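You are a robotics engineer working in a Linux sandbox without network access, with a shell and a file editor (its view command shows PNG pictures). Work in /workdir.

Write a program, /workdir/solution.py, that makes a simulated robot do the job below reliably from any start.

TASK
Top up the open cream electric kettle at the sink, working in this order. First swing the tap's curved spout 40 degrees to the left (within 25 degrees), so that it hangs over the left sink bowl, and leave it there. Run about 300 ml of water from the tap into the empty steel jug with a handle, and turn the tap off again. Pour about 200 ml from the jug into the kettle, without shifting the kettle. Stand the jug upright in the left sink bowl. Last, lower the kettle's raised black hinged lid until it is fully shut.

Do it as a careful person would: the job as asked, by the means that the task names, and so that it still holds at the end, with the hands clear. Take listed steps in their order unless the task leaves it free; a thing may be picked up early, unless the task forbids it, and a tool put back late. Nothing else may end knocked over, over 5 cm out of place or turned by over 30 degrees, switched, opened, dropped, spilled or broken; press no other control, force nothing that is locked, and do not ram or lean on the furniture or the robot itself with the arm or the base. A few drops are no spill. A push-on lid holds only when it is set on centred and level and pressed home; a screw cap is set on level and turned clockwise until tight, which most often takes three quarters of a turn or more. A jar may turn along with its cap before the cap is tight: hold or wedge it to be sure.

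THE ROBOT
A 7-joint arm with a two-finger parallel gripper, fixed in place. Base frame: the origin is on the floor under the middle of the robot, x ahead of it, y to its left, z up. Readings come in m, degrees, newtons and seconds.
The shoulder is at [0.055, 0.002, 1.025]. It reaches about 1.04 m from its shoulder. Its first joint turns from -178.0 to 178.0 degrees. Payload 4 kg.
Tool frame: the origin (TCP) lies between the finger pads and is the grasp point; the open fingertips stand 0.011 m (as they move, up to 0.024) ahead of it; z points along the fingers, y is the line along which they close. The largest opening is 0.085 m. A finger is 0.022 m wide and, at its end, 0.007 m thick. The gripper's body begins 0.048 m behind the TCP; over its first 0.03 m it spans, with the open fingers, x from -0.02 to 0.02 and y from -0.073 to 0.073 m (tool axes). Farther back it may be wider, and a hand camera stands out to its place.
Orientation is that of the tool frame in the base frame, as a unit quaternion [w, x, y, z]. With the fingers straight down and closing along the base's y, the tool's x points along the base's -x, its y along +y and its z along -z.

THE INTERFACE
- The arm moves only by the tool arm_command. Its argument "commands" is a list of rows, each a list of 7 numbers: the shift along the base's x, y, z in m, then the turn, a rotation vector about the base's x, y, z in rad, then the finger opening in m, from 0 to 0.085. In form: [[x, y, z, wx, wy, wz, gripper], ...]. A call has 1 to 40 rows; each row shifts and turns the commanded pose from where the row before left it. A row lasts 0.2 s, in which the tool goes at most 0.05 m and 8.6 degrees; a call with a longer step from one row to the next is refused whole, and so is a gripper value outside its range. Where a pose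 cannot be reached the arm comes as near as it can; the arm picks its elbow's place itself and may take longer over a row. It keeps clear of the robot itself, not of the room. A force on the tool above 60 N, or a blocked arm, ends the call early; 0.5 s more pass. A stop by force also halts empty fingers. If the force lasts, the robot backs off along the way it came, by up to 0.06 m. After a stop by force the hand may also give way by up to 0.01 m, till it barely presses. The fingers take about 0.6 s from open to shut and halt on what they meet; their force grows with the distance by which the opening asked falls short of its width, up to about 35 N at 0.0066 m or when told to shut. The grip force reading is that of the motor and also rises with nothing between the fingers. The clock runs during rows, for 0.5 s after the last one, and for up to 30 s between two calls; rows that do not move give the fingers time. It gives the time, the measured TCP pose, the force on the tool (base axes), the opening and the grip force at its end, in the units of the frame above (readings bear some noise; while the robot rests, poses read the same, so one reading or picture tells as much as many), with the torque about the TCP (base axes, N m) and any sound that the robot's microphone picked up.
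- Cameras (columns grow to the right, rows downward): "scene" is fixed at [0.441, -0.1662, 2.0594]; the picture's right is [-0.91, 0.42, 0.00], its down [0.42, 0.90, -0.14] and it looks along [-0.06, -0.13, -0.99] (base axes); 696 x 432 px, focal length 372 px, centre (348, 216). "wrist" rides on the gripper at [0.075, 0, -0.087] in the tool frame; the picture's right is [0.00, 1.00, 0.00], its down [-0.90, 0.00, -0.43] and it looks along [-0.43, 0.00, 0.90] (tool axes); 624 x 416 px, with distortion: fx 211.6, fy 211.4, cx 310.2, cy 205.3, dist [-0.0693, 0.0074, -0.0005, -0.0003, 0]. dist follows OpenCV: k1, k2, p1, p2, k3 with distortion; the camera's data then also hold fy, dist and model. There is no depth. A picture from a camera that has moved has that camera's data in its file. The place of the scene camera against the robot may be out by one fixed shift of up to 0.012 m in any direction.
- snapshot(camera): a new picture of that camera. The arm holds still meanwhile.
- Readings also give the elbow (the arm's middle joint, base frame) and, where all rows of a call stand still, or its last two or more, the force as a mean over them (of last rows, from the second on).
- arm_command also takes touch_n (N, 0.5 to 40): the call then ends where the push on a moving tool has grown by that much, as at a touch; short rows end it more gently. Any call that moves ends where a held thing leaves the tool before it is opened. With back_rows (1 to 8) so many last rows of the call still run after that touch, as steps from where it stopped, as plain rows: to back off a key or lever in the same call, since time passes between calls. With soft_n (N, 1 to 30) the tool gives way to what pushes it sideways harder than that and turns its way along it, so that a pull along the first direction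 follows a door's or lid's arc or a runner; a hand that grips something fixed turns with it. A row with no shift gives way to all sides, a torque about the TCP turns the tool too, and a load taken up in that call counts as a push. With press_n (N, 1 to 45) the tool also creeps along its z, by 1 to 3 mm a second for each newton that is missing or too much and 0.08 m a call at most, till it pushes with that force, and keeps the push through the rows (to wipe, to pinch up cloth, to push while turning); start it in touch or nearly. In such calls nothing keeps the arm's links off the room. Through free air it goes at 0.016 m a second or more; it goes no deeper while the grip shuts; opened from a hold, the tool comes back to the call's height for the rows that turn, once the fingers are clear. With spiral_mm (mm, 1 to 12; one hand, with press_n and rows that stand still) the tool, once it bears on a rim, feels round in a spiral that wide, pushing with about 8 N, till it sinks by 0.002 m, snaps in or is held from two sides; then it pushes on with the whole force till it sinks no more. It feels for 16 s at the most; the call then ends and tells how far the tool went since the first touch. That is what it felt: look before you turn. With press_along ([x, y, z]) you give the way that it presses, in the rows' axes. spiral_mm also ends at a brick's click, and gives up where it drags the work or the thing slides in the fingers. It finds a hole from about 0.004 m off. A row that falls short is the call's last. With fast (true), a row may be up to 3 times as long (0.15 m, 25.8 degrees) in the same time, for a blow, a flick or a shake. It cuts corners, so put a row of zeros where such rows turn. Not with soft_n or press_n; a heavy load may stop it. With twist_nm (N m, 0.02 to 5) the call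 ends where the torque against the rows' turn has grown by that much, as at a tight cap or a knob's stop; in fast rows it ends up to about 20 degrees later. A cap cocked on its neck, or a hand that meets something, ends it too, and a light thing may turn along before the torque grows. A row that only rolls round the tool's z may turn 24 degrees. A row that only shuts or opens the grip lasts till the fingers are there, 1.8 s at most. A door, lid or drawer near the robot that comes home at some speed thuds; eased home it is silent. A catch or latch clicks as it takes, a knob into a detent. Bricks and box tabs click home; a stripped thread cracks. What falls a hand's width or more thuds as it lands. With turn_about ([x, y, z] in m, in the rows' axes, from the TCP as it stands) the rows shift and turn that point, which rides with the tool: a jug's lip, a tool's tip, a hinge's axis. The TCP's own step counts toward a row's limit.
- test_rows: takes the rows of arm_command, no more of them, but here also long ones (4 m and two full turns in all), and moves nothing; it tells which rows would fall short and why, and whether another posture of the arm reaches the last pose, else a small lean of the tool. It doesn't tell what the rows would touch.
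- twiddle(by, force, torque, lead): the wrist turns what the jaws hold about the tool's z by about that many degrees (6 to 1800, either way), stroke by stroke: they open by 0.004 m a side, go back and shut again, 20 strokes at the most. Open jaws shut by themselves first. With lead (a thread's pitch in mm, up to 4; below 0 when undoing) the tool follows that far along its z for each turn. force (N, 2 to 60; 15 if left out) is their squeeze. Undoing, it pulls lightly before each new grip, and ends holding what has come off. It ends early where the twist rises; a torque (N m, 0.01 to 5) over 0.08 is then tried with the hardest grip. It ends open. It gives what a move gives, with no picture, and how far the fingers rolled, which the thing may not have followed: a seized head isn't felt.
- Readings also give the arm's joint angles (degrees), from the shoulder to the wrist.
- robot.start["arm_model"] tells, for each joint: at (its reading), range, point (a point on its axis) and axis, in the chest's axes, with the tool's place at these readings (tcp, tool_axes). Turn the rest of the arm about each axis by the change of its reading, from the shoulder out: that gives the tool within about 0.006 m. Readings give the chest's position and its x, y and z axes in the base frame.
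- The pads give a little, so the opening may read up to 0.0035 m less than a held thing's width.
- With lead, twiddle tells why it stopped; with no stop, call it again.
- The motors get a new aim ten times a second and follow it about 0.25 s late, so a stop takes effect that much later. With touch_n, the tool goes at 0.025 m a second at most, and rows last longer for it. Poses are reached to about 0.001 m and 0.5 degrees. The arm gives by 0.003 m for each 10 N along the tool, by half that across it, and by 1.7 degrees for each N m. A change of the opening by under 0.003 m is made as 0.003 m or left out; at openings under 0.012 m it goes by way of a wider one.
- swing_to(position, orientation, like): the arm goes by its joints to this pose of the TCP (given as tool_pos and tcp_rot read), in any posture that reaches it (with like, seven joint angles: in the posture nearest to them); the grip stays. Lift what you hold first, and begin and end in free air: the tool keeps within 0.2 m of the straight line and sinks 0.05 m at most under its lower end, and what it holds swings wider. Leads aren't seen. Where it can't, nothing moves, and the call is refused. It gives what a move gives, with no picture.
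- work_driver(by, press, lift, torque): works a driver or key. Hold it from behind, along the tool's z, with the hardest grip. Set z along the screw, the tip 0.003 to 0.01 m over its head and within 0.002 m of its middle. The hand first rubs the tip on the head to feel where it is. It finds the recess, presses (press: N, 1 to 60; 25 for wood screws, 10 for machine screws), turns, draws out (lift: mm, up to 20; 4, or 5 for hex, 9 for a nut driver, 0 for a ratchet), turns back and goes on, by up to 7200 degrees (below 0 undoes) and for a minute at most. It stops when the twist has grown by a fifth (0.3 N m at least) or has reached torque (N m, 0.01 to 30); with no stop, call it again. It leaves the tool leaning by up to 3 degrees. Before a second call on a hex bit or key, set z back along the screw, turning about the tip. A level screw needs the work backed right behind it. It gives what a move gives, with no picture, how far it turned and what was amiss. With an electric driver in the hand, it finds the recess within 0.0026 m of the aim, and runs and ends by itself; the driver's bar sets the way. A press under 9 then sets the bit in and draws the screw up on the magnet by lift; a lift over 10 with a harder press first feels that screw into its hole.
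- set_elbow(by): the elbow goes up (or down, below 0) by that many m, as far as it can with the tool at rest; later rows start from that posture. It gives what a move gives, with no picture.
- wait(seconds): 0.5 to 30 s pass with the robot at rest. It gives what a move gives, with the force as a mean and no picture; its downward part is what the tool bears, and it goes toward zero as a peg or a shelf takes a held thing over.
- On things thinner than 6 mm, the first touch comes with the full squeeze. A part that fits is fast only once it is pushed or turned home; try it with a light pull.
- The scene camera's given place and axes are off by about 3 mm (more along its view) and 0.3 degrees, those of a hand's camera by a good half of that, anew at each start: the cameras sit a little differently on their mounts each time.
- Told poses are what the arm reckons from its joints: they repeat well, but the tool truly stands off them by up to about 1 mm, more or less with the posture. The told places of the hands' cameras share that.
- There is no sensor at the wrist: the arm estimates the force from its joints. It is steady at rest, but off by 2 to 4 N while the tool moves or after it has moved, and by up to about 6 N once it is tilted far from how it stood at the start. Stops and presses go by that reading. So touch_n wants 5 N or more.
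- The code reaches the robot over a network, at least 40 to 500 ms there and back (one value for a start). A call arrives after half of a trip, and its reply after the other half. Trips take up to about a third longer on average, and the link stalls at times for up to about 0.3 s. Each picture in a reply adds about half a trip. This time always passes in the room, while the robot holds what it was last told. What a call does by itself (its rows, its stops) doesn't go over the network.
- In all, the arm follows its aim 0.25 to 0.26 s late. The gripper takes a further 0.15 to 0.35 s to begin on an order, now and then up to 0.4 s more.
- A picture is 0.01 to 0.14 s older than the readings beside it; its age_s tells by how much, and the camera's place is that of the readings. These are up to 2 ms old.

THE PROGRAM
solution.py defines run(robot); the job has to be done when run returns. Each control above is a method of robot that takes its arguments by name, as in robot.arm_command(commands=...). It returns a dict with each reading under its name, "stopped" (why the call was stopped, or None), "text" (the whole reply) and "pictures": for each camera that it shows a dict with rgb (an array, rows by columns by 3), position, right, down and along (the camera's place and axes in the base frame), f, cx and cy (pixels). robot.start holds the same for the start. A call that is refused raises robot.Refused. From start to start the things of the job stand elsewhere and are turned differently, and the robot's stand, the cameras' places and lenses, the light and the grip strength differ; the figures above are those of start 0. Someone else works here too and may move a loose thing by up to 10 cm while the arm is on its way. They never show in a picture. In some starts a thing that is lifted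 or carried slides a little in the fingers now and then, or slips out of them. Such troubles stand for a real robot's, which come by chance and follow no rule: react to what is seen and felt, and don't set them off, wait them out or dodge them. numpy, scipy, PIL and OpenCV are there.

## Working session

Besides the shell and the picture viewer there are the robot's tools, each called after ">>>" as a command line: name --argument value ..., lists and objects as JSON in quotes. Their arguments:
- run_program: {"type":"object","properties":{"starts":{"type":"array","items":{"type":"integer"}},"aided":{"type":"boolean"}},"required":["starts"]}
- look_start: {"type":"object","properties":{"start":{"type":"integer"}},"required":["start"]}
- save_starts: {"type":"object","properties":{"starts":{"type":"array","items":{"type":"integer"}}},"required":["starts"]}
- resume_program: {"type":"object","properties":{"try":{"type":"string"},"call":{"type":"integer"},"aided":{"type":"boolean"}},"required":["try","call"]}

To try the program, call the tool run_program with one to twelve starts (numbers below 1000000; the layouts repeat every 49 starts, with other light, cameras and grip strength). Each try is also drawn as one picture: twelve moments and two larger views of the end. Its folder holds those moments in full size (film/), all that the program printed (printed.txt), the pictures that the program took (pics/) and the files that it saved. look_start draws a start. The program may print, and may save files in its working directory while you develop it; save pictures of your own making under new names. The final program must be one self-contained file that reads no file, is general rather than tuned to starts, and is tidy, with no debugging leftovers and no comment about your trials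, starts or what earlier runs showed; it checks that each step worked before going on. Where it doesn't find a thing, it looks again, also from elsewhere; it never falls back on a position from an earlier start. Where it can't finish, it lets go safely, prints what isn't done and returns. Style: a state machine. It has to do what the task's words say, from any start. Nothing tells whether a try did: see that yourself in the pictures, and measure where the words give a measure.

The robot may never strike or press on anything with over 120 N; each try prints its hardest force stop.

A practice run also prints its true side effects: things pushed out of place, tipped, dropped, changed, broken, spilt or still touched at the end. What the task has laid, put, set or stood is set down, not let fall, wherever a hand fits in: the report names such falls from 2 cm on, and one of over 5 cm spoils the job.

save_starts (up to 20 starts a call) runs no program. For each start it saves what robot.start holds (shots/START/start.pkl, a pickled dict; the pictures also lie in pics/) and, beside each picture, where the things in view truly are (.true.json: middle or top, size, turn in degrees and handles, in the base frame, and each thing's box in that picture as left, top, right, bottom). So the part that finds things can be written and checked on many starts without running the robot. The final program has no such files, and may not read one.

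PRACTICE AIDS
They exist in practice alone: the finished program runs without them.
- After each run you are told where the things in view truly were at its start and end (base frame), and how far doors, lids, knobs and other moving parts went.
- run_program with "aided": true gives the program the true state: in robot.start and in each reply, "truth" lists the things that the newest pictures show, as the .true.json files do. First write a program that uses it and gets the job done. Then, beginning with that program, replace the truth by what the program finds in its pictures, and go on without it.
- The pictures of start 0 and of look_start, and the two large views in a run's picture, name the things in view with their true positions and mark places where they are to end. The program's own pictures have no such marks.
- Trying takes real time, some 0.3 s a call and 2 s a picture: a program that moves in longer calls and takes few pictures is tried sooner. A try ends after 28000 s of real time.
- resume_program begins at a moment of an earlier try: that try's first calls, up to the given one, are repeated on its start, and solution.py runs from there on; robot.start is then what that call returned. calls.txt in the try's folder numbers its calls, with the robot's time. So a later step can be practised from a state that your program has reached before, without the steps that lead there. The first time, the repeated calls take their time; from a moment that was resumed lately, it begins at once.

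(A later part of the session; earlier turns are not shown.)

```bash
cd /workdir && cat src/a_head.py src/e_job.py | head -520
```

```text
"""Top up the kettle at the sink.

A state machine swings the spout over the left bowl, stands the jug under it, runs the
water in doses that are checked by the level in the jug, pours into the kettle, stands
the jug in the left bowl and shuts the lid. Things are found by fitting their outlines
to the pictures, and every move is rehearsed on a model of the arm and the sink.

Units are m, rad, N, s and ml. The sink's frame has its origin on the floor under the
spout's pivot, x toward the wall and y to the left. Poses are 4 x 4 matrices.
"""
import collections
import contextlib
import enum
import itertools

import cv2
import numpy as np
from scipy import ndimage, optimize
from scipy.spatial.transform import Rotation

DEG = np.pi / 180
X, Y, Z = np.eye(3)

# The job.
SPOUT_SWING = 40 * DEG
FILL_ML = 300.0
POUR_ML = 200.0

# The sink and the tap, in the sink's frame.
DECK_Z, BOWL_Z, RACK_Z = 0.893, 0.645, 0.910
LEFT_BOWL, RIGHT_BOWL = np.array([-0.227, 0.2123]), np.array([-0.232, -0.2253])  # middles
BOWL_HALF, BOWL_CORNER, BOWL_EDGE_Z = np.array([0.2548, 0.1974]), 0.088, 0.889
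SPOUT_AT_REST = 174.3 * DEG
ARCH_R, ARCH_Z = 0.111, 1.159
STREAM_SLANT = 0.02  # the spray head throws the water this far to the spout's left
LEVER_PIVOT = np.array([-0.033, -0.010, 0.959])
LEVER_AXIS = np.array([0.9435, 0.3313, 0.0])
LEVER_SHUT = 40 * DEG  # from the vertical
LEVER_OPEN = 16 * DEG
TAP_FLOW = 38.0  # a first guess for that opening, in ml a second

# The jug's frame: origin in the middle of its rim, x toward its handle.
JUG_R, JUG_HEIGHT = 0.0572, 0.100
JUG_DEPTH, JUG_FLOOR_R, JUG_FLARE = 0.0955, 0.0525, 0.022  # its inside widens upward

# The kettle's frame: origin in the middle of its rim, x toward its hinge.
KETTLE_Z, KETTLE_R = 0.841, 0.057
HINGE = np.array([0.062, 0.0, 0.003])
LID_OPEN = 82 * DEG
LID_MIDDLE, LID_LENGTH = 0.055, 0.100

# The hand.
WIDE, ASTRIDE, SHUT = 0.085, 0.04, 0.0
CAMERA_PLACE = np.array([0.075, 0.0, -0.087])
CAMERA_PITCH = 25.5 * DEG


class Setback(Exception):
    """A step did not work out."""


class NoWay(Setback):
    """A move was not begun, because no clear way was found for it."""

    def __init__(self, goal):
        super().__init__("found no clear way to " + goal)


# ---------------------------------------------------------------- geometry

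def vec(x, y, z):
    return np.stack(np.broadcast_arrays(x, y, z), -1).astype(float)


def heading(angle):
    return vec(np.cos(angle), np.sin(angle), 0.0)


def bearing(v):
    return np.arctan2(v[..., 1], v[..., 0])


def wrap(angle):
    return (angle + np.pi) % (2 * np.pi) - np.pi


def norm(v):
    return np.linalg.norm(v, axis=-1)


def shift(p):
    p = np.asarray(p, float)
    pose = np.zeros(p.shape[:-1] + (4, 4)) + np.eye(4)
    pose[..., :3, 3] = p
    return pose


def spin(rotvec):
    rotvec = np.array(rotvec, float)
    pose = shift(np.zeros_like(rotvec))
    matrices = Rotation.from_rotvec(rotvec.reshape(-1, 3)).as_matrix()
    pose[..., :3, :3] = matrices.reshape(rotvec.shape + (3,))
    return pose


def turn(axis, angle):
    return spin(np.asarray(angle)[..., None] * axis)


def planar(x, y, z, yaw):
    return shift(vec(x, y, z)) @ turn(Z, yaw)


def place(pose):
    return pose[..., :3, 3]


def yaw_of(pose):
    return bearing(pose[..., :3, 0])


def tilt_of(pose):
    return np.arccos(np.clip(pose[..., 2, 2], -1, 1))


def inverse(pose):
    return np.linalg.inv(pose)


def carry(pose, points):
    """Points (m, 3) of a frame, seen from outside of it: (..., m, 3)."""
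    return points @ np.swapaxes(pose[..., :3, :3], -1, -2) + pose[..., None, :3, 3]


def difference(a, b):
    """The shift and the rotation vector that take pose a to pose b."""
    rotation = b[..., :3, :3] @ np.swapaxes(a[..., :3, :3], -1, -2)
    rotvec = Rotation.from_matrix(rotation.reshape(-1, 3, 3)).as_rotvec()
    return place(b) - place(a), rotvec.reshape(rotation.shape[:-1])


def blend(a, b, shares):
    """Poses on the way from a to b: (len(shares), ..., 4, 4)."""
    step, rotvec = difference(a, b)
    shares = np.reshape(shares, (-1,) + (1,) * step.ndim)
    poses = spin(shares * rotvec) @ a
    poses[..., :3, 3] = place(a) + shares * step
    return poses


def raised(pose, height):
    return shift(vec(0.0, 0.0, height)) @ pose


def backed(pose, distance):
    return pose @ shift(vec(0.0, 0.0, -distance))


def leaning(point, azimuth, lean):
    """The hand over a point, its fingers swung up by lean toward the azimuth."""
    return shift(point) @ turn(Z, azimuth) @ turn(Y, -lean) @ turn(X, np.pi)


def combinations(*choices):
    return np.array(list(itertools.product(*choices)), float).T


def ring(radius, z=0.0, count=48):
    return radius * heading(np.arange(count) * 2 * np.pi / count) + z * Z


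# ---------------------------------------------------------------- the things' shapes

def spout_frame(swing, arc):
    """A frame in the spout's tube: x along it toward the tap, z toward the arch's middle."""
    middle = turn(Z, SPOUT_AT_REST - swing) @ shift([ARCH_R, 0.0, ARCH_Z])
    return middle @ turn(Y, -np.pi / 2 - arc) @ shift(-ARCH_R * Z)


def stream_foot(swing):
    azimuth = SPOUT_AT_REST - swing
    return 2 * ARCH_R * heading(azimuth) + STREAM_SLANT * heading(azimuth - np.pi / 2)


def lever_frame(opening):
    """A frame at the lever's pivot: x along its rod, z along its axis."""
    upright = shift(LEVER_PIVOT)
    upright[:3, :3] = np.transpose([Z, np.cross(LEVER_AXIS, Z), LEVER_AXIS])
    return upright @ turn(Z, LEVER_SHUT + opening)


def lid_frame(opening):
    """A frame at the kettle's hinge: x along the lid, z out of its top."""
    return shift(HINGE) @ turn(Z, np.pi) @ turn(Y, -opening)


def bowl_depth(points, bowl):
    """How far points lie inside a bowl's outline."""
    beyond = np.abs(points[..., :2] - bowl) - BOWL_HALF + BOWL_CORNER
    return BOWL_CORNER - norm(np.maximum(beyond, 0)) - np.minimum(beyond.max(-1), 0)


def jug_volume(tilt, level):
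    """The ml in the jug; the level is the water's height over its floor, along its axis."""
    heights = (np.arange(400) + 0.5) / 400 * JUG_DEPTH
    radii = JUG_FLOOR_R + JUG_FLARE * heights
    shore = np.clip((level - heights) / np.tan(tilt + 1e-6) / radii, -1, 1)
    return 1e6 * JUG_DEPTH * np.mean(radii ** 2 * (np.arccos(-shore) + shore * np.sqrt(1 - shore ** 2)))


def jug_level(tilt, volume):
    return optimize.brentq(lambda level: jug_volume(tilt, level) - max(volume, 0.1), -1, 1)


def brim_volume(tilt):
    """The most that the jug holds at a tilt."""
    return jug_volume(tilt, JUG_DEPTH - (JUG_FLOOR_R + JUG_FLARE * JUG_DEPTH) * np.tan(tilt))


def brim_tilt(volume):
    return optimize.brentq(lambda tilt: brim_volume(tilt) - np.clip(volume, 1, 800), 0.0, 90 * DEG - 1e-4)


# ---------------------------------------------------------------- the job

JUG_HAUNTS = np.array([[-0.25, 0.58, RACK_Z], [-0.25, 0.2, BOWL_Z], [-0.3, 0.76, RACK_Z],
                       [-0.32, 0.42, RACK_Z], [-0.33, 0.28, BOWL_Z], [-0.2, 0.12, BOWL_Z]])


class State(enum.Enum):
    SURVEY = "find the sink"
    SWING_SPOUT = "swing the spout"
    FIND_JUG = "find the jug"
    FETCH_JUG = "pick up the jug"
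    PLACE_JUG = "stand the jug in the left bowl"
    RUN_WATER = "run the water"
    SHUT_TAP = "turn the tap off"
    GAUGE_JUG = "gauge the water in the jug"
    TAKE_JUG = "take the full jug"
    CARRY_JUG = "carry the jug to the kettle"
    POUR = "pour into the kettle"
    SHUT_LID = "shut the lid"
    CHECK_LID = "look at the lid"
    RECOVER = "get clear"
    DONE = "end"


class Job:
    """Each state is a method that does its step, checks it and returns the next state.

    A step that fails raises a Setback. The job then gets the hand clear, looks afresh and
    goes on from what is still to be done.
    """

    SETBACKS_PER_STATE, MOST_STEPS = 6, 100

    def __init__(self, robot):
        self.robot = robot
        self.troubles = (Setback, robot.Refused, ValueError)
        self.setbacks = collections.Counter()
        self.room = Room()
        self.arm = Arm(robot, self.room)
        self.misfit = None  # of the hand's camera
        self.way_back, self.free_gap = [], WIDE  # how the hand gets out of where it works
        self.lever_pitch = None  # while the fingers are on the lever
        self.pinched = None  # the grip on the jug as it was taken
        self.loose_pinches = 0
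        self.pour_numbers, self.way = None, None
        self.flow, self.tap_seconds = TAP_FLOW, 0.0
        self.in_jug, self.poured = 0.0, 0.0
        self.gauged, self.pouring = True, False  # whether these are seen, or reckoned for a pour
        self.overtilt = 3.6 * DEG  # a brisk pour ends before all that could run out has done so
        self.lid_stroked, self.lid_shut = False, False

    def run(self):
        state, steps = State.SURVEY, 0
        while state is not State.DONE and steps < self.MOST_STEPS:
            steps += 1
            self.arm.variety = 0.4 * self.setbacks[state]
            try:
                state = getattr(self, state.name.lower())()
            except self.troubles as trouble:
                print(f"Trying to {state.value}: {trouble}.")
                self.setbacks[state] += 1
                state = State.RECOVER if self.setbacks[state] <= self.SETBACKS_PER_STATE else State.DONE
        self.withdraw()
        self.report()

    # What is done so far.

    @property
    def swung(self):
        return abs(self.room.swing - SPOUT_SWING) < 8 * DEG

    @property
    def filled(self):
        return self.in_jug + self.poured > FILL_ML - 25

    @property
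    def poured_enough(self):
        return self.poured > POUR_ML - 15

    @property
    def jug_spot(self):
        return place(inverse(self.room.sink) @ self.room.jug)

    @property
    def jug_in_bowl(self):
        return (self.room.jug is not None and self.jug_spot[2] < DECK_Z
                and bowl_depth(self.jug_spot, LEFT_BOWL) > JUG_R)

    @property
    def jug_under_tap(self):
        return self.jug_in_bowl and norm((self.jug_spot - stream_foot(self.room.swing))[:2]) < 0.02

    def book(self, volume):
        """Note the ml seen in the jug. What is missing after a pour is in the kettle."""
        if self.pouring:
            self.poured += self.in_jug - volume
        self.in_jug, self.tap_seconds, self.gauged, self.pouring = volume, 0.0, True, False

    def next_step(self):
        """What comes next, with the hand empty and the jug seen standing."""
        if not self.jug_in_bowl:
            return State.FETCH_JUG
        if not self.gauged:
            return State.GAUGE_JUG
        if self.poured_enough:
            return State.SHUT_LID
        if self.filled:
            return State.TAKE_JUG
        return State.RUN_WATER if self.jug_under_tap else State.FETCH_JUG

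    # Looking.

    def view(self, camera="wrist"):
        picture = self.robot.snapshot(camera=camera)["pictures"][camera]
        known = camera == "wrist" and self.misfit is not None
        return View(picture, self.misfit if known else np.zeros(3)).blank_out(self.arm.balls())

    def look_at(self, target, distance, slant=0.0, high=8 * DEG, aside=0.0):
        arm = self.arm
        arm.transfer(*plan_view(arm, target, outward(arm, target) + aside, distance, slant, high), WIDE)
        return self.view()

    def jug_shift(self, view, limit=0.012):
        """How far off its known place the jug stands, which may be a little."""
        room = self.room
        rim = jug_rim(view, room.sink, place(room.jug))
        if rim is None:
            raise Setback("the jug is not where it was")
        step = rim - place(room.jug)
        room.jug = shift(step) @ room.jug
        if norm(step) > limit:
            raise Setback("the jug has moved")
        return step

    def find_kettle(self):
        room = self.room
        middle = place(room.sink @ shift([*RIGHT_BOWL, KETTLE_Z]))
        last = middle if room.kettle is None else place(room.kettle)
        for spot, aside in ((last, 0.0), (middle, 35 * DEG), (last, -35 * DEG)):
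            kettle = open_kettle(self.look_at(spot, 0.3, 5 * DEG, aside=aside), room.sink)
            if kettle is not None and norm(place(kettle) - spot) > 0.06:
                room.kettle = kettle
                kettle = open_kettle(self.look_at(place(kettle), 0.3, 5 * DEG), room.sink)
            if kettle is not None:
                room.kettle = kettle
                return
        raise Setback("the open kettle is not to be seen")

    def check_kettle(self, view):
        """Object if the kettle shows clearly, but not where it was."""
        if self.arm.grip is not None:
            view.blank_out(jug_balls(self.arm.tool @ self.arm.grip))
        kettle = open_kettle(view, self.room.sink)
        if kettle is not None and norm(place(kettle) - place(self.room.kettle)) > 0.015:
            self.room.kettle = shift(place(kettle) - place(self.room.kettle)) @ self.room.kettle
            raise Setback("the kettle has moved")

    def check_grip(self):
        """Follow the jug if it has slid in the fingers. Gives the view, and the jug's pose in it."""
        arm = self.arm
        if not arm.pinching:
            raise Setback("the jug has left the fingers")
        view = self.view()
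        grip = held_jug(view, arm.tool, arm.grip, self.in_jug)
        if grip is None:
            raise Setback("the jug does not show in the fingers")
        step, rotvec = difference(arm.grip, grip)
        if norm(step) > 0.008 or norm(rotvec) > 5 * DEG:
            arm.grip = grip
        return view, arm.tool @ grip

    def slid(self, distance, angle):
        """Has the jug's wall slid or turned by more than this since it was pinched?"""
        step, rotvec = difference(inverse(self.pinched), inverse(self.arm.grip))
        return step[2] > distance or norm(rotvec) > angle

    def check_firm_grip(self):
        view, _ = self.check_grip()
        if self.slid(PINCH_DEPTH, 15 * DEG):
            raise Setback("the jug has slid too far in the fingers")
        return view

    # Parts of steps.

    def back_out(self):
        route, self.way_back = self.way_back, []
        self.arm.move(*route, speed=0.1, spin_rate=20 * DEG)

    def reach_in(self, posture, entry, gap):
        self.arm.transfer(posture, entry, gap)
        self.way_back, self.free_gap = [entry], gap

    def release(self):
        """Leave as the hand came in."""
        self.lever_pitch = None
        if self.way_back:
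            self.arm.set_gap(self.free_gap)
            self.back_out()

    def pick_up(self, posture, hand):
        arm, room = self.arm, self.room
        self.reach_in(posture, raised(hand, OVER_RIM), ASTRIDE)
        hand = shift(self.jug_shift(self.view())) @ hand
        if arm.feel(raised(hand, OVER_RIM - 0.015), hand, force=8):
            raise Setback("the fingers met something on the way down")
        arm.set_gap(SHUT)
        if not arm.pinching:
            raise Setback("the jug's wall is not between the fingers")
        self.pinched = arm.grip = inverse(hand) @ room.jug
        self.way_back = []
        leeway = 1 + self.loose_pinches / 2
        for jug in [raised(room.jug, TRIAL_LIFT)] + [lifted(room, room.jug)] * (not self.jug_in_bowl):
            arm.move(jug @ inverse(self.pinched), speed=0.06)
            self.check_grip()
            if self.slid(0.008 * leeway, 7 * DEG * leeway):
                self.loose_pinches += 1
                arm.move(shift(place(raised(room.jug, 0.015)) - place(arm.jug)) @ arm.aim, speed=0.06)
                self.lower_jug(0.07)
                self.let_go()
                raise Setback("the jug gives way in the fingers")

    def way_to_stand(self):
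        """Up to the pour the jug is best stood under the spout; else anywhere in the left bowl."""
        if not self.poured_enough:
            with contextlib.suppress(NoWay):
                return plan_set_down(self.arm, [stream_foot(self.room.swing)[:2]])
        return plan_set_down(self.arm, JUG_SPOTS)

    def bring_jug_low(self):
        """Bring the jug to just over its spot, minding how it sits in the fingers by then."""
        arm = self.arm
        if place(arm.jug)[2] > STANDING_Z + 0.012:
            arm.move(*self.way_to_stand()[:-1], speed=0.12, spin_rate=25 * DEG)
            self.check_grip()
        if place(arm.jug)[2] > STANDING_Z + 0.012:
            arm.move(self.way_to_stand()[-1], speed=0.06)

    def lower_jug(self, depth):
        """Lower the jug until it stands, by so much at most."""
        if not self.arm.feel(raised(self.arm.aim, -depth), force=6, speed=0.015 + depth / 40):
            raise Setback("the jug met nothing to stand on")

    def let_go(self):
        """Open the fingers, and raise them off the jug as far as there is room."""
        arm = self.arm
        self.room.jug, arm.grip = None, None
        arm.set_gap(ASTRIDE)
        heights = OVER_RIM * np.array([1.0, 0.7, 0.4, 0.0])
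        trial = Rehearsal(arm, -100 * heights).follow([raised(arm.aim, heights)], ASTRIDE, margin=0.0)
        self.way_back = [raised(arm.aim, heights[trial.best("over the jug")[0]])]
        self.back_out()

    def lever_at(self, opening):
        return lever_grip(self.room, self.lever_pitch, opening)

    def lever_opening(self):
        """The lever's opening, going by the fingers that hold it."""
        return bearing(place(inverse(self.room.sink @ lever_frame(0.0)) @ self.arm.tool))

    def grasp_lever(self):
        arm, room = self.arm, self.room
        posture, self.lever_pitch = plan_lever(arm)
        self.reach_in(posture, backed(self.lever_at(room.lever), 0.09), 0.03)
        if arm.feel(self.lever_at(room.lever - 2 * DEG), force=10):
            raise Setback("the fingers met something beside the lever")
        arm.set_gap(SHUT)
        if not arm.pinching:
            raise Setback("the lever is not between the fingers")

    def tilt_jug(self, tilt):
        arm = self.arm
        tilts = np.linspace(tilt_of(arm.jug), tilt, 5)[1:]
        self.way.grip = arm.grip
        arm.move(*map(self.way.hand, tilts), speed=0.06, spin_rate=10 * DEG)

    def held_readings(self):
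        """The ml in the held jug, read at one tilt after another where its wall does not hide them."""
        for tilt in Pours.FIRST_TILT - np.array([0, 5, 9]) * DEG:
            self.tilt_jug(tilt)
            self.arm.pause(2.0)
            volume = water_in(*self.check_grip(), clear=0.12)
            if volume > 0:
                yield volume

    def standing_readings(self):
        """The ml in the standing jug, read from one side after another."""
        for aside in np.array([0, 35, -35]) * DEG:
            view = self.look_at(place(self.room.jug), 0.14, 38 * DEG, 28 * DEG, aside)
            self.jug_shift(view)
            yield water_in(view, self.room.jug)

    # The states.

    def survey(self):
        arm, room = self.arm, self.room
        scene = self.view("scene")
        views = [scene, self.view()] if self.setbacks else [scene]
```

```bash
cd /workdir && sed -n 295,540p src/e_job.py
```

```text
        arm, room = self.arm, self.room
        scene = self.view("scene")
        views = [scene, self.view()] if self.setbacks else [scene]
        sink = sink_from_afar(views, arm.kinematics.shoulder)
        if sink is None:
            arm.move(raised(arm.aim, 0.05) @ turn(Z, 30 * DEG))
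            raise Setback("the sink's bowls are not to be seen")
        room.sink, rim = sink, jug_rim(scene, sink)
        room.jug = None if rim is None else shift(rim)
        views = []
        for y, azimuth in ((0.17, -40 * DEG), (-0.19, 50 * DEG)):
            target = place(sink @ shift([-0.24, y, 0.86]))
            aside = wrap(yaw_of(sink) + azimuth - outward(arm, target))
            views.append(self.look_at(target, 0.36, 5 * DEG, 0.0, aside))
        room.sink, self.misfit = sink_from_near(views, sink)
        room.kettle = open_kettle(views[-1], room.sink)
        if room.kettle is None:
            self.find_kettle()
        return State.SWING_SPOUT

    def swing_spout(self):
        arm, room = self.arm, self.room
        posture, grips = plan_swing(arm)
        self.reach_in(posture, backed(grips[0], 0.08), 0.06)
        if arm.feel(grips[0], force=10):
            raise Setback("the fingers met something beside the spout")
        arm.set_gap(0.015)
        if not 0.019 < arm.width < 0.028:
            raise Setback("the spout is not between the fingers")
        arm.run_rows(arm.rows_through(grips[1:], 0.06, 35 * DEG))
        self.way_back = [backed(arm.aim, 0.08)]
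        if 0.019 < arm.width < 0.028:
            room.swing = wrap(SPOUT_AT_REST - bearing(place(inverse(room.sink) @ arm.tool)))
        if not self.swung:
            raise Setback("the spout did not follow")
        self.release()
        return State.FIND_JUG

    def find_jug(self):
        """Look down on where the jug was last, and else on wherever it may stand."""
        room = self.room
        spots = carry(room.sink, JUG_HAUNTS + JUG_HEIGHT * Z)
        spots = list(spots[np.argsort(norm((spots - place(self.arm.tool))[:, :2]))])
        aside = [0.0, 35 * DEG, -35 * DEG][self.setbacks[State.FIND_JUG] % 3]
        for spot in ([] if room.jug is None else [place(room.jug)]) + spots:
            view = self.look_at(spot, 0.22, aside=aside)
            rim = jug_rim(view, room.sink)
            if rim is not None and norm(rim - spot) > 0.03:
                room.jug = shift(rim)
                view = self.look_at(rim, 0.22, aside=aside)
                rim = jug_rim(view, room.sink, rim)
            if rim is not None:
                room.jug = shift(rim) @ turn(Z, handle_yaw(view, rim))
                return self.next_step()
        room.jug = None
        raise Setback("the jug is not to be seen standing")

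    def fetch_jug(self):
        spot = JUG_SPOTS[0] if self.poured_enough else stream_foot(self.room.swing)[:2]
        self.pick_up(*plan_fetch(self.arm, spot))
        return State.PLACE_JUG

    def place_jug(self):
        arm, room = self.arm, self.room
        self.back_out()
        if DECK_Z < place(arm.jug)[2] < CARRY_Z - 0.005:
            arm.move(lifted(room, arm.jug) @ inverse(arm.grip), speed=0.08)
        try:
            self.bring_jug_low()
        except NoWay:
            if place(arm.jug)[2] > STANDING_Z + 0.06:
                raise
        for _ in range(3):
            self.lower_jug(0.07)
            if place(arm.jug)[2] < STANDING_Z + 0.008:
                break
        jug = arm.jug
        self.let_go()
        room.jug = planar(*place(jug)[:2], STANDING_Z, yaw_of(jug))
        self.jug_shift(self.view(), 0.02)
        return self.next_step()

    def run_water(self):
        """Open the lever, hold it for a dose and bring it back."""
        arm, room = self.arm, self.room
        self.grasp_lever()
        rim = jug_rim(self.view("scene"), room.sink, place(room.jug))
        if rim is not None and norm((rim - place(room.jug))[:2]) > 0.035:
            raise Setback("the jug is no longer under the spout")
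        seconds = min(FILL_ML - self.poured - self.in_jug, 200) / self.flow
        room.lever, self.gauged = LEVER_OPEN, False
        arm.run_rows([self.lever_at(opening) for opening in LEVER_FORTH])
        if arm.pinching and self.lever_opening() > LEVER_OPEN / 2:
            opened = arm.reading["time"]
            hold = [LEVER_OPEN] * round((seconds - LEAST_DOSE) / 0.2)
            arm.run_rows([self.lever_at(opening) for opening in hold + LEVER_BACK])
            self.tap_seconds = arm.reading["time"] - opened - 0.5
        return State.SHUT_TAP

    def shut_tap(self):
        """Press the lever against its stop."""
        arm, room = self.arm, self.room
        if self.lever_pitch is None:
            self.grasp_lever()
        room.lever = float(np.clip(self.lever_opening(), DEG, LEVER_OPEN))
        if arm.pinching and room.lever > 3 * DEG:
            arm.move(self.lever_at(0.0), speed=0.05)
        at_stop = arm.pinching and arm.feel(self.lever_at(-10 * DEG), force=6, speed=0.01)
        self.way_back = [backed(arm.aim, 0.09)]
        if not (at_stop and arm.pinching and self.lever_opening() < 1.5 * DEG):
            raise Setback("the lever is not at its stop")
        room.lever = 0.0
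        self.release()
        return State.GAUGE_JUG

    def gauge_jug(self):
        volume = agreed(self.standing_readings(), self.in_jug + self.flow * self.tap_seconds)
        timed = self.tap_seconds > 2 and self.jug_under_tap
        flow = (volume - self.in_jug) / self.tap_seconds if timed else self.flow
        self.book(volume)
        if flow < TAP_FLOW / 2:
            raise Setback("too little water has come into the jug")
        self.flow = flow
        return self.next_step()

    def take_jug(self):
        if self.setbacks[State.TAKE_JUG] > 1 and not self.jug_under_tap:
            return State.FETCH_JUG
        self.find_kettle()
        posture, hand, self.pour_numbers = plan_take(self.arm)
        self.pick_up(posture, hand)
        return State.CARRY_JUG

    def carry_jug(self):
        arm = self.arm
        jugs = way_up(self.room, yaw_of(arm.jug))
        arm.move(*(jug @ inverse(arm.grip) for jug in jugs), speed=0.1, spin_rate=20 * DEG)
        self.check_firm_grip()
        self.way = plan_pour(arm, self.pour_numbers)
        halfway, hover = self.way.way_there(arm.jug)
        for route in ([plan_lookout(arm, self.way)], [halfway, hover]):
            self.way_back = [halfway]
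            arm.move(*route, speed=0.1, spin_rate=20 * DEG)
            self.check_kettle(self.check_firm_grip())
        self.way_back = [hover, halfway]
        return State.POUR

    def pour(self):
        """Tip the jug and bring it back in one brisk call, so that nothing creeps down its wall."""
        arm = self.arm
        self.tilt_jug(Pours.FIRST_TILT)
        self.way_back = [arm.aim] + self.way_back[-2:]
        self.check_firm_grip()
        self.way.grip = arm.grip
        rest = self.in_jug + self.poured - POUR_ML
        last = min(brim_tilt(rest) + self.overtilt, Pours.LAST_TILT)
        self.in_jug, self.poured, self.gauged, self.pouring = rest, POUR_ML, False, True
        arm.run_rows([self.way.hand(tilt) for tilt in pour_stroke(last)])
        self.book(agreed(self.held_readings(), rest))
        self.overtilt = last - brim_tilt(self.in_jug)
        if self.poured_enough:
            return State.PLACE_JUG
        self.setbacks[State.POUR] += 1
        return State.POUR if self.setbacks[State.POUR] <= self.SETBACKS_PER_STATE else State.DONE

    def shut_lid(self):
        """Stroke the lid down with the fingertips and press it home."""
        arm, room = self.arm, self.room
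        try:
            self.find_kettle()
        except Setback:
            if not self.lid_stroked:
                raise
        posture, route = plan_lid(arm)
        self.reach_in(posture, route[0], SHUT)
        self.check_kettle(self.view())
        self.lid_stroked, arm.sounds = True, ""
        touched = (arm.feel(*route[1:], force=12)
                   or arm.feel(raised(arm.aim, -0.035), force=7, speed=0.012))
        self.way_back = route[np.argmin(norm(place(np.array(route)) - place(arm.aim)))::-1]
        pressed_home = touched and 0.02 < place(arm.tool)[2] - KETTLE_Z < 0.042
        self.lid_shut = pressed_home or "click" in arm.sounds
        if not self.lid_shut:
            raise Setback("the lid was neither felt nor heard to shut")
        self.back_out()
        return State.CHECK_LID

    def check_lid(self):
        room = self.room
        if open_kettle(self.look_at(place(room.kettle), 0.3, 5 * DEG), room.sink) is not None:
            self.lid_shut = False
            raise Setback("the lid is still up")
        return State.DONE

    def recover(self):
        arm, room = self.arm, self.room
        if arm.holding_jug:
            return State.PLACE_JUG
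        if arm.grip is not None:
            self.gauged = self.gauged and (self.in_jug == 0 or self.poured_enough)
            self.let_go()
        self.release()
        if room.lever > 0:
            return State.SHUT_TAP
        if self.lid_shut:
            return State.CHECK_LID
        if self.misfit is None:
            return State.SURVEY
        return State.FIND_JUG if self.swung else State.SWING_SPOUT

    # The end.

    def attempt(self, step, *arguments):
        with contextlib.suppress(*self.troubles):
            step(*arguments)

    def withdraw(self):
        """Leave the jug standing, the tap off and the hand clear, as far as that can be done."""
        if self.arm.holding_jug:
            self.attempt(self.place_jug)
        if self.arm.holding_jug:
            self.attempt(self.lower_jug, 0.4)
        if self.arm.grip is not None:
            self.attempt(self.let_go)
        self.attempt(self.release)
        if self.room.lever > 0:
            self.attempt(self.shut_tap)
            self.attempt(self.release)

    def report(self):
        steps = {"swing the spout over the left bowl": self.swung,
                 "run the right amount into the jug": abs(self.in_jug + self.poured - FILL_ML) < 45,
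                 "turn the tap off": self.room.lever == 0,
                 "pour the right amount into the kettle": abs(self.poured - POUR_ML) < 30,
                 "stand the jug in the left bowl": self.poured_enough and self.jug_in_bowl,
                 "shut the lid": self.lid_shut}
        left = [step for step, done in steps.items() if not done]
        print(f"Ran about {self.in_jug + self.poured:.0f} ml and poured about {self.poured:.0f} ml.")
        print("Not done: " + "; ".join(left) + "." if left else "The job is done.")


def run(robot):
    Job(robot).run()
```

```bash
cd /workdir && cat src/b_see.py
```

```text
# ---------------------------------------------------------------- pictures

CHANNELS = {"bright": [1 / 3] * 3, "blue": [-1, 0, 1], "black": [-1.05, -0.05, 0.95]}


class View:
    """A picture and its camera, which sits off its told place by misfit, in its own axes."""

    def __init__(self, picture, misfit=np.zeros(3)):
        self.light = np.log(np.float32(picture["rgb"]) + 12)
        self.axes = np.array([picture["right"], picture["down"], picture["along"]])
        self.position = picture["position"] + misfit @ self.axes
        self.focal = np.array([picture["f"], picture.get("fy", picture["f"])])
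        self.centre = np.array([picture["cx"], picture["cy"]])
        self.distortion = np.array(picture.get("dist", np.zeros(5)), float)
        self.images = {}

    def blank_out(self, balls):
        """Forget what the balls (x, y, z, radius) hide."""
        pixels = np.stack(np.indices(self.light.shape[:2])[::-1], -1)
        flat = cv2.undistortPoints(((pixels - self.centre) / self.focal).reshape(-1, 1, 2),
                                   np.eye(3), self.distortion)
        rays = vec(*flat[:, 0].T, 1.0).reshape(self.light.shape) @ self.axes
        rays /= norm(rays)[..., None]
        for toward, radius in zip(balls[:, :3] - self.position, balls[:, 3]):
            if norm(toward) > radius + 0.012:
                self.light[rays @ toward > np.sqrt(toward @ toward - radius ** 2)] = np.nan
        self.images.clear()
        return self

    def project(self, points):
        """The pixels of points; those far out of sight get pixels off the picture."""
        x, y, z = np.moveaxis((points - self.position) @ self.axes.T, -1, 0)
        x, y = x / np.maximum(z, 1e-6), y / np.maximum(z, 1e-6)
        r2 = x * x + y * y
        k1, k2, p1, p2, k3 = self.distortion
        scale = 1 + r2 * (k1 + r2 * (k2 + r2 * k3)) + 2 * (p2 * x + p1 * y)
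        bent = np.stack([x * scale + p2 * r2, y * scale + p1 * r2], -1)
        return np.where(r2[..., None] < 4.5, bent * self.focal + self.centre, -100.0)

    def read(self, points, channel, blur=1.0):
        """A channel of the log picture, blurred by so many pixels; nan where it is not seen."""
        if (channel, blur) not in self.images:
            size = 2 * int(2 * blur + 0.5) + 1
            sharp = self.light @ np.float32(CHANNELS[channel])
            self.images[channel, blur] = cv2.GaussianBlur(sharp, (size, size), blur)
        pixels = np.moveaxis(self.project(points), -1, 0)[::-1]
        return ndimage.map_coordinates(self.images[channel, blur], pixels, order=1, cval=np.nan)

    def pixel_size(self, point):
        return norm(point - self.position) / self.focal[0]


class Line:
    """A line on a thing: points along it, and the directions out across it.

    Its tests rate each point from -1 to 1, for each of the thing's poses.
    """

    def __init__(self, points, across):
        self.points, self.across = points, across

    def probe(self, view, poses, width, sides, channel="bright"):
        """The picture at so many widths beside the line; a width is 1.5 pixels at least."""
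        pixel = view.pixel_size(carry(poses, np.nan_to_num(self.points)).mean((0, 1)))
        width = max(width, 1.5 * pixel)
        blur = max(round(0.8 * width / pixel) / 2, 0.5)
        return [view.read(carry(poses, self.points + side * width * self.across), channel, blur)
                for side in sides]

    def edge(self, view, poses, width):
        """Is it brighter outside of the line than inside?"""
        inside, outside = self.probe(view, poses, width, (-1, 1))
        return saturate(outside - inside, 0.4)

    def lip(self, view, poses, width):
        """Is the line brighter than its inside?"""
        inside, on = self.probe(view, poses, width, (-1, 0))
        return saturate(on - inside, 0.3)

    def ridge(self, view, poses, width):
        """Is the line brighter than both of its sides?"""
        inside, on, outside = self.probe(view, poses, width, (-1, 0, 1))
        return saturate(on - (inside + outside) / 2 - np.abs(inside - outside) / 4, 0.15)

    def shore(self, view, poses, width):
        """Is it bluer inside of the line than outside? Water is bluer than steel."""
        inside, outside = self.probe(view, poses, width, (-1, 1), "blue")
        return saturate(inside - outside, 0.1)


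def trace(corners, count):
    """The line through the corners; its outside is to the right."""
    corners = np.array(corners)
    marks = np.concatenate([[0], np.cumsum(norm(np.diff(corners, axis=0)))])
    ends = np.transpose([np.interp(np.linspace(0, marks[-1], 2 * count + 1), marks, column)
                         for column in corners.T])
    across = np.cross(np.diff(ends[::2], axis=0), Z)
    return Line(ends[1::2], across / norm(across)[:, None])


def saturate(contrast, scale):
    return contrast / (np.abs(contrast) + scale)


def support(*ratings, doubt=0.3):
    """The mean of the ratings that are in sight, discounted where these are few."""
    ratings = np.concatenate(ratings, -1)
    seen = np.isfinite(ratings).sum(-1)
    return np.nansum(ratings, -1) / (seen + doubt * (ratings.shape[-1] - seen))


def peaks(score, guesses, apart, count):
    """The best guesses, each of which differs from the better ones by more than apart."""
    parts = np.array_split(guesses, len(guesses) // 2000 + 1)
    guesses, best = guesses[np.argsort(-np.concatenate([score(part) for part in parts]))], []
    while len(best) < count and len(guesses):
        best.append(guesses[0])
        guesses = guesses[(np.abs(guesses - guesses[0]) > apart).any(-1)]
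    return best


def climb(score, guesses, spread, rounds=10):
    """The numbers near one of the guesses that score best, and their score.

    Each round samples around the best tenth of the last one (the cross-entropy method).
    """
    random, tops = np.random.default_rng(0), []
    for guess in guesses:
        covariance = np.diag(np.square(spread))
        for _ in range(rounds):
            steps = random.multivariate_normal(0 * guess, covariance, 60 * len(guess))
            steps = steps[np.argsort(-score(guess + steps))[:len(steps) // 10]]
            guess, covariance = guess + steps.mean(0), steps.T @ steps / len(steps)
        tops.append(guess)
    scores = [score(top[None])[0] for top in tops]
    return tops[np.argmax(scores)], max(scores)


# ---------------------------------------------------------------- finding things

def bowl_edge(bowl):
    around = heading((np.arange(65) + 0.5) * np.pi / 32)
    corners = bowl + (BOWL_HALF - BOWL_CORNER) * np.sign(around[:, :2])
    return trace(vec(*corners.T, BOWL_EDGE_Z) + BOWL_CORNER * around, 56)


def kettle_rim():
    angles = np.arange(55, 306)
    radii = np.interp(np.abs(angles - 180), [0, 5, 10, 15, 20, 25, 30, 45],
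                      [0.0778, 0.0764, 0.072, 0.067, 0.0628, 0.0593, 0.058, KETTLE_R])
    return trace(radii[:, None] * heading(angles * DEG), 60)


BOWL_EDGES = [bowl_edge(LEFT_BOWL), bowl_edge(RIGHT_BOWL)]
JUG_RIM = Line(ring(JUG_R), ring(1.0))
JUG_WIRES = [trace([[0.061, y, -0.008], [0.073, y, -0.010]], 5) for y in (-0.0078, 0.0078)]
KETTLE_MOUTH, KETTLE_RIM = Line(ring(KETTLE_R), ring(1.0)), kettle_rim()
LID_POINTS = np.vstack([ring(0.02, 0.002, 6), ring(0.04, 0.002, 14)]) + LID_MIDDLE * X


def sink_from_afar(views, shoulder):
    """The sink's pose, roughly, or None. The robot stands somewhere before it."""
    def pose(numbers):
        x, y, yaw = np.transpose(numbers)
        return planar(*shoulder[:2], 0.0, yaw) @ shift(vec(x, y, 0.0))

    def score(width):
        return lambda numbers: support(*(bowl.edge(view, pose(numbers), width)
                                         for view in views for bowl in BOWL_EDGES))
    guesses = combinations(np.arange(0.6, 1.01, 0.03), np.arange(-0.45, 0.2, 0.03),
                           np.arange(-100, 61, 2.5) * DEG).T
    guesses = peaks(score(0.02), guesses, [0.06, 0.15, 10 * DEG], 4)
    numbers, best = climb(score(0.006), guesses, [0.015, 0.015, 1.2 * DEG])
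    return pose(numbers) if best > 0.35 else None


def sink_from_near(views, sink):
    """The sink's pose and the misfit of the hand's camera, from views turned differently."""
    def pose(numbers):
        x, y, yaw = np.transpose(numbers[..., :3])
        return sink @ planar(x + LEFT_BOWL[0], y, 0.0, yaw) @ shift(-LEFT_BOWL[0] * X)

    def score(width):
        def rate(numbers):
            misfit = numbers[:, 3:]
            seen = support(*(bowl.edge(view, shift(-misfit @ view.axes) @ pose(numbers), width)
                             for view in views for bowl in BOWL_EDGES))
            return seen - 0.002 * norm(misfit / [0.0015, 0.0015, 0.003]) ** 2
        return rate
    numbers, _ = climb(score(0.008), [np.zeros(6)], [0.008, 0.008, 0.01, 0.001, 0.001, 0.002], 6)
    numbers, best = climb(score(0.0035), [numbers], [0.002, 0.002, 0.003, 0.001, 0.001, 0.002])
    if best < 0.4:
        raise Setback("the bowls do not show clearly")
    return pose(numbers), numbers[3:]


def jug_rim(view, sink, near=None):
    """The middle of the standing jug's rim, on or by the rack or in the left bowl, or None."""
    flat = combinations(np.arange(-0.52, 0.0, 0.004), np.arange(0.0, 0.95, 0.004)).T
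    beside = flat[(flat[:, 0] < -0.05) & (flat[:, 1] > 0.35)]
    in_bowl = flat[bowl_depth(flat, LEFT_BOWL) > JUG_R]
    feet = np.vstack([vec(*beside.T, RACK_Z), vec(*beside.T, DECK_Z), vec(*in_bowl.T, BOWL_Z)])
    spots = carry(sink, feet + JUG_HEIGHT * Z)
    if near is not None:
        spots = spots[norm(spots - near) < 0.13]
    if not len(spots):
        return None

    def rough(places):
        return (support(JUG_RIM.lip(view, shift(places), 0.004))
                + 0.5 * support(JUG_RIM.ridge(view, shift(places), 0.004)))

    def fine(places):
        return support(JUG_RIM.ridge(view, shift(places), 0.002))
    guesses = [climb(rough, [spot], [0.002] * 3, 3)[0] for spot in peaks(rough, spots, 0.006, 5)]
    rim, best = climb(fine, guesses + [near] * (near is not None), [0.0015] * 3)
    debug('jug', best)
    return rim if best > 0.35 else None


def handle_yaw(view, rim):
    """Which way the standing jug's handle points, from a view straight down on it."""
    yaws = np.arange(0, 360, 1.5) * DEG
    jugs = shift(rim) @ turn(Z, yaws)
    scores = support(*(wire.ridge(view, jugs, 0.005) for wire in JUG_WIRES), doubt=1.0)
    debug('handle', scores.max(), scores[np.abs(wrap(yaws - yaws[np.argmax(scores)])) > 25 * DEG].max())
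    return yaws[np.argmax(scores)]


def water_score(view, jugs, levels, width):
    """How well the water's edge shows at these levels, as far as the mouth lets it be seen."""
    up, around = jugs[:, None, 2, :3], ring(1.0)
    slope = up * [1, 1, 0] / up[..., 2:]
    steepness = np.maximum(norm(slope), 1e-6)[..., None]
    rise = (slope * around).sum(-1, keepdims=True)
    depth = levels[:, None, None] - rise * JUG_FLOOR_R
    up_the_wall = (Z + JUG_FLARE * around) / (1 + JUG_FLARE * rise)
    points = (JUG_FLOOR_R * around - JUG_DEPTH * Z
              + depth * np.where(depth > 0, up_the_wall, slope / steepness ** 2))
    across = np.where(depth > 0, around, slope / steepness)
    across = across - (across * up).sum(-1, keepdims=True) * up
    eye = carry(inverse(jugs), view.position[None])
    mouth = points + (eye - points) * points[..., 2:] / (points - eye)[..., 2:]
    seen = (norm(mouth) < JUG_R - 0.006) & (points[..., 2] < 0)
    line = Line(np.where(seen[..., None], points, np.nan), across / (norm(across)[..., None] + 1e-9))
    return support(line.shore(view, jugs, width), doubt=0.5)


def water_in(view, jug, clear=0.2):
    """The ml in the jug, or 0 if no water's edge shows that clearly."""
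    tilt = tilt_of(jug)
    levels = np.arange(jug_level(tilt, 0.0), JUG_DEPTH, 0.00025)
    scores = water_score(view, np.broadcast_to(jug, (len(levels), 4, 4)), levels, 0.0015)
    debug('water', scores.max())
    return jug_volume(tilt, levels[np.argmax(scores)]) if scores.max() > clear else 0.0


def held_jug(view, tool, grip, volume):
    """The jug's pose in the hand, or None. It may have slid and turned since it was gripped so."""
    def pose(numbers):
        return tool @ shift(numbers[..., :3]) @ spin(numbers[..., 3:5] @ grip[:3, :2].T) @ grip

    def score(width):
        def rate(numbers):
            jugs = pose(numbers)
            change = np.log1p((numbers[:, :5] / ([0.002] * 3 + [2 * DEG] * 2)) ** 2).sum(-1)
            off_the_fingers = (numbers[:, 1] / 0.002) ** 2
            return (support(JUG_RIM.ridge(view, jugs, width), doubt=0.6) - 0.004 * change
                    - 0.02 * off_the_fingers + water_score(view, jugs, level + numbers[:, 5], width))
        return rate
    level = jug_level(tilt_of(tool @ grip), volume)
    x, z, pitch = combinations(np.arange(-0.024, 0.019, 0.003), np.arange(-0.009, 0.046, 0.003),
                               np.arange(-30, 31, 3) * DEG)
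    guesses = np.column_stack([x, 0 * x, z, np.outer(pitch, grip[1, :2]), 0 * x])
    guesses = [np.zeros(6)] + peaks(score(0.004), guesses, [0.006] * 3 + [8 * DEG] * 3, 3)
    numbers, _ = climb(score(0.004), guesses, [0.002, 0.002, 0.002, 2 * DEG, 2 * DEG, 0.006], 6)
    numbers, _ = climb(score(0.002), [numbers], [0.001, 0.001, 0.001, DEG, DEG, 0.002], 12)
    clear = support(JUG_RIM.ridge(view, pose(numbers)[None], 0.002), doubt=0.6)[0]
    debug('held', clear, numbers[:3] * 1e3, numbers[3:5] / DEG)
    return inverse(tool) @ pose(numbers) if clear > 0.25 else None


def kettle_score(view, kettles, width):
    """How well the kettle's rim and its raised lid show."""
    around = view.read(carry(kettles.mean(0), ring(0.15)), "black")
    usual = np.median(around[np.isfinite(around)]) if np.isfinite(around).any() else np.nan
    lid = view.read(carry(kettles @ lid_frame(LID_OPEN), LID_POINTS), "black") - usual
    return (support(KETTLE_RIM.ridge(view, kettles, width)) + support(KETTLE_RIM.lip(view, kettles, width))
            + 0.6 * support(saturate(lid, 0.1)))


def open_kettle(view, sink):
    """The pose of the open kettle in the right bowl, or None."""
    def pose(numbers):
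        x, y, z, yaw = np.transpose(numbers)
        return sink @ planar(x, y, KETTLE_Z + z, yaw)

    def mouth(numbers):
        return (support(KETTLE_MOUTH.lip(view, pose(numbers), 0.004))
                + 0.3 * support(KETTLE_MOUTH.shore(view, pose(numbers), 0.012)))

    def whole(width):
        return lambda numbers: kettle_score(view, pose(numbers), width) - (numbers[:, 2] / 0.02) ** 2
    spots = combinations(np.arange(-0.45, 0.0, 0.004), np.arange(-0.4, -0.05, 0.004), [0], [0]).T
    turns = combinations([-0.003, 0, 0.003], [-0.003, 0, 0.003], [0], np.arange(0, 360, 8) * DEG).T
    guesses = np.vstack([spot + turns for spot in peaks(mouth, spots, 0.008, 30)])
    guesses = peaks(whole(0.004), guesses, [0.008, 0.008, 1, 20 * DEG], 8)
    numbers, best = climb(whole(0.003), guesses, [0.002, 0.002, 0.002, 4 * DEG])
    debug('kettle', best, numbers[2] * 1e3)
    return pose(numbers * [1, 1, 0, 1]) if best > 0.92 else None


def agreed(readings, expected):
    """A volume from the first reading that agrees with the expected one or with an earlier one."""
    earlier = [expected]
    for reading in readings:
        debug('reading', reading, 'expected', expected)
        for other in earlier:
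            if abs(reading - other) < 30:
                return 0.8 * reading + 0.2 * other
        earlier.append(reading)
    raise Setback("the water's level does not show clearly")


def debug(*values):
    pass
```

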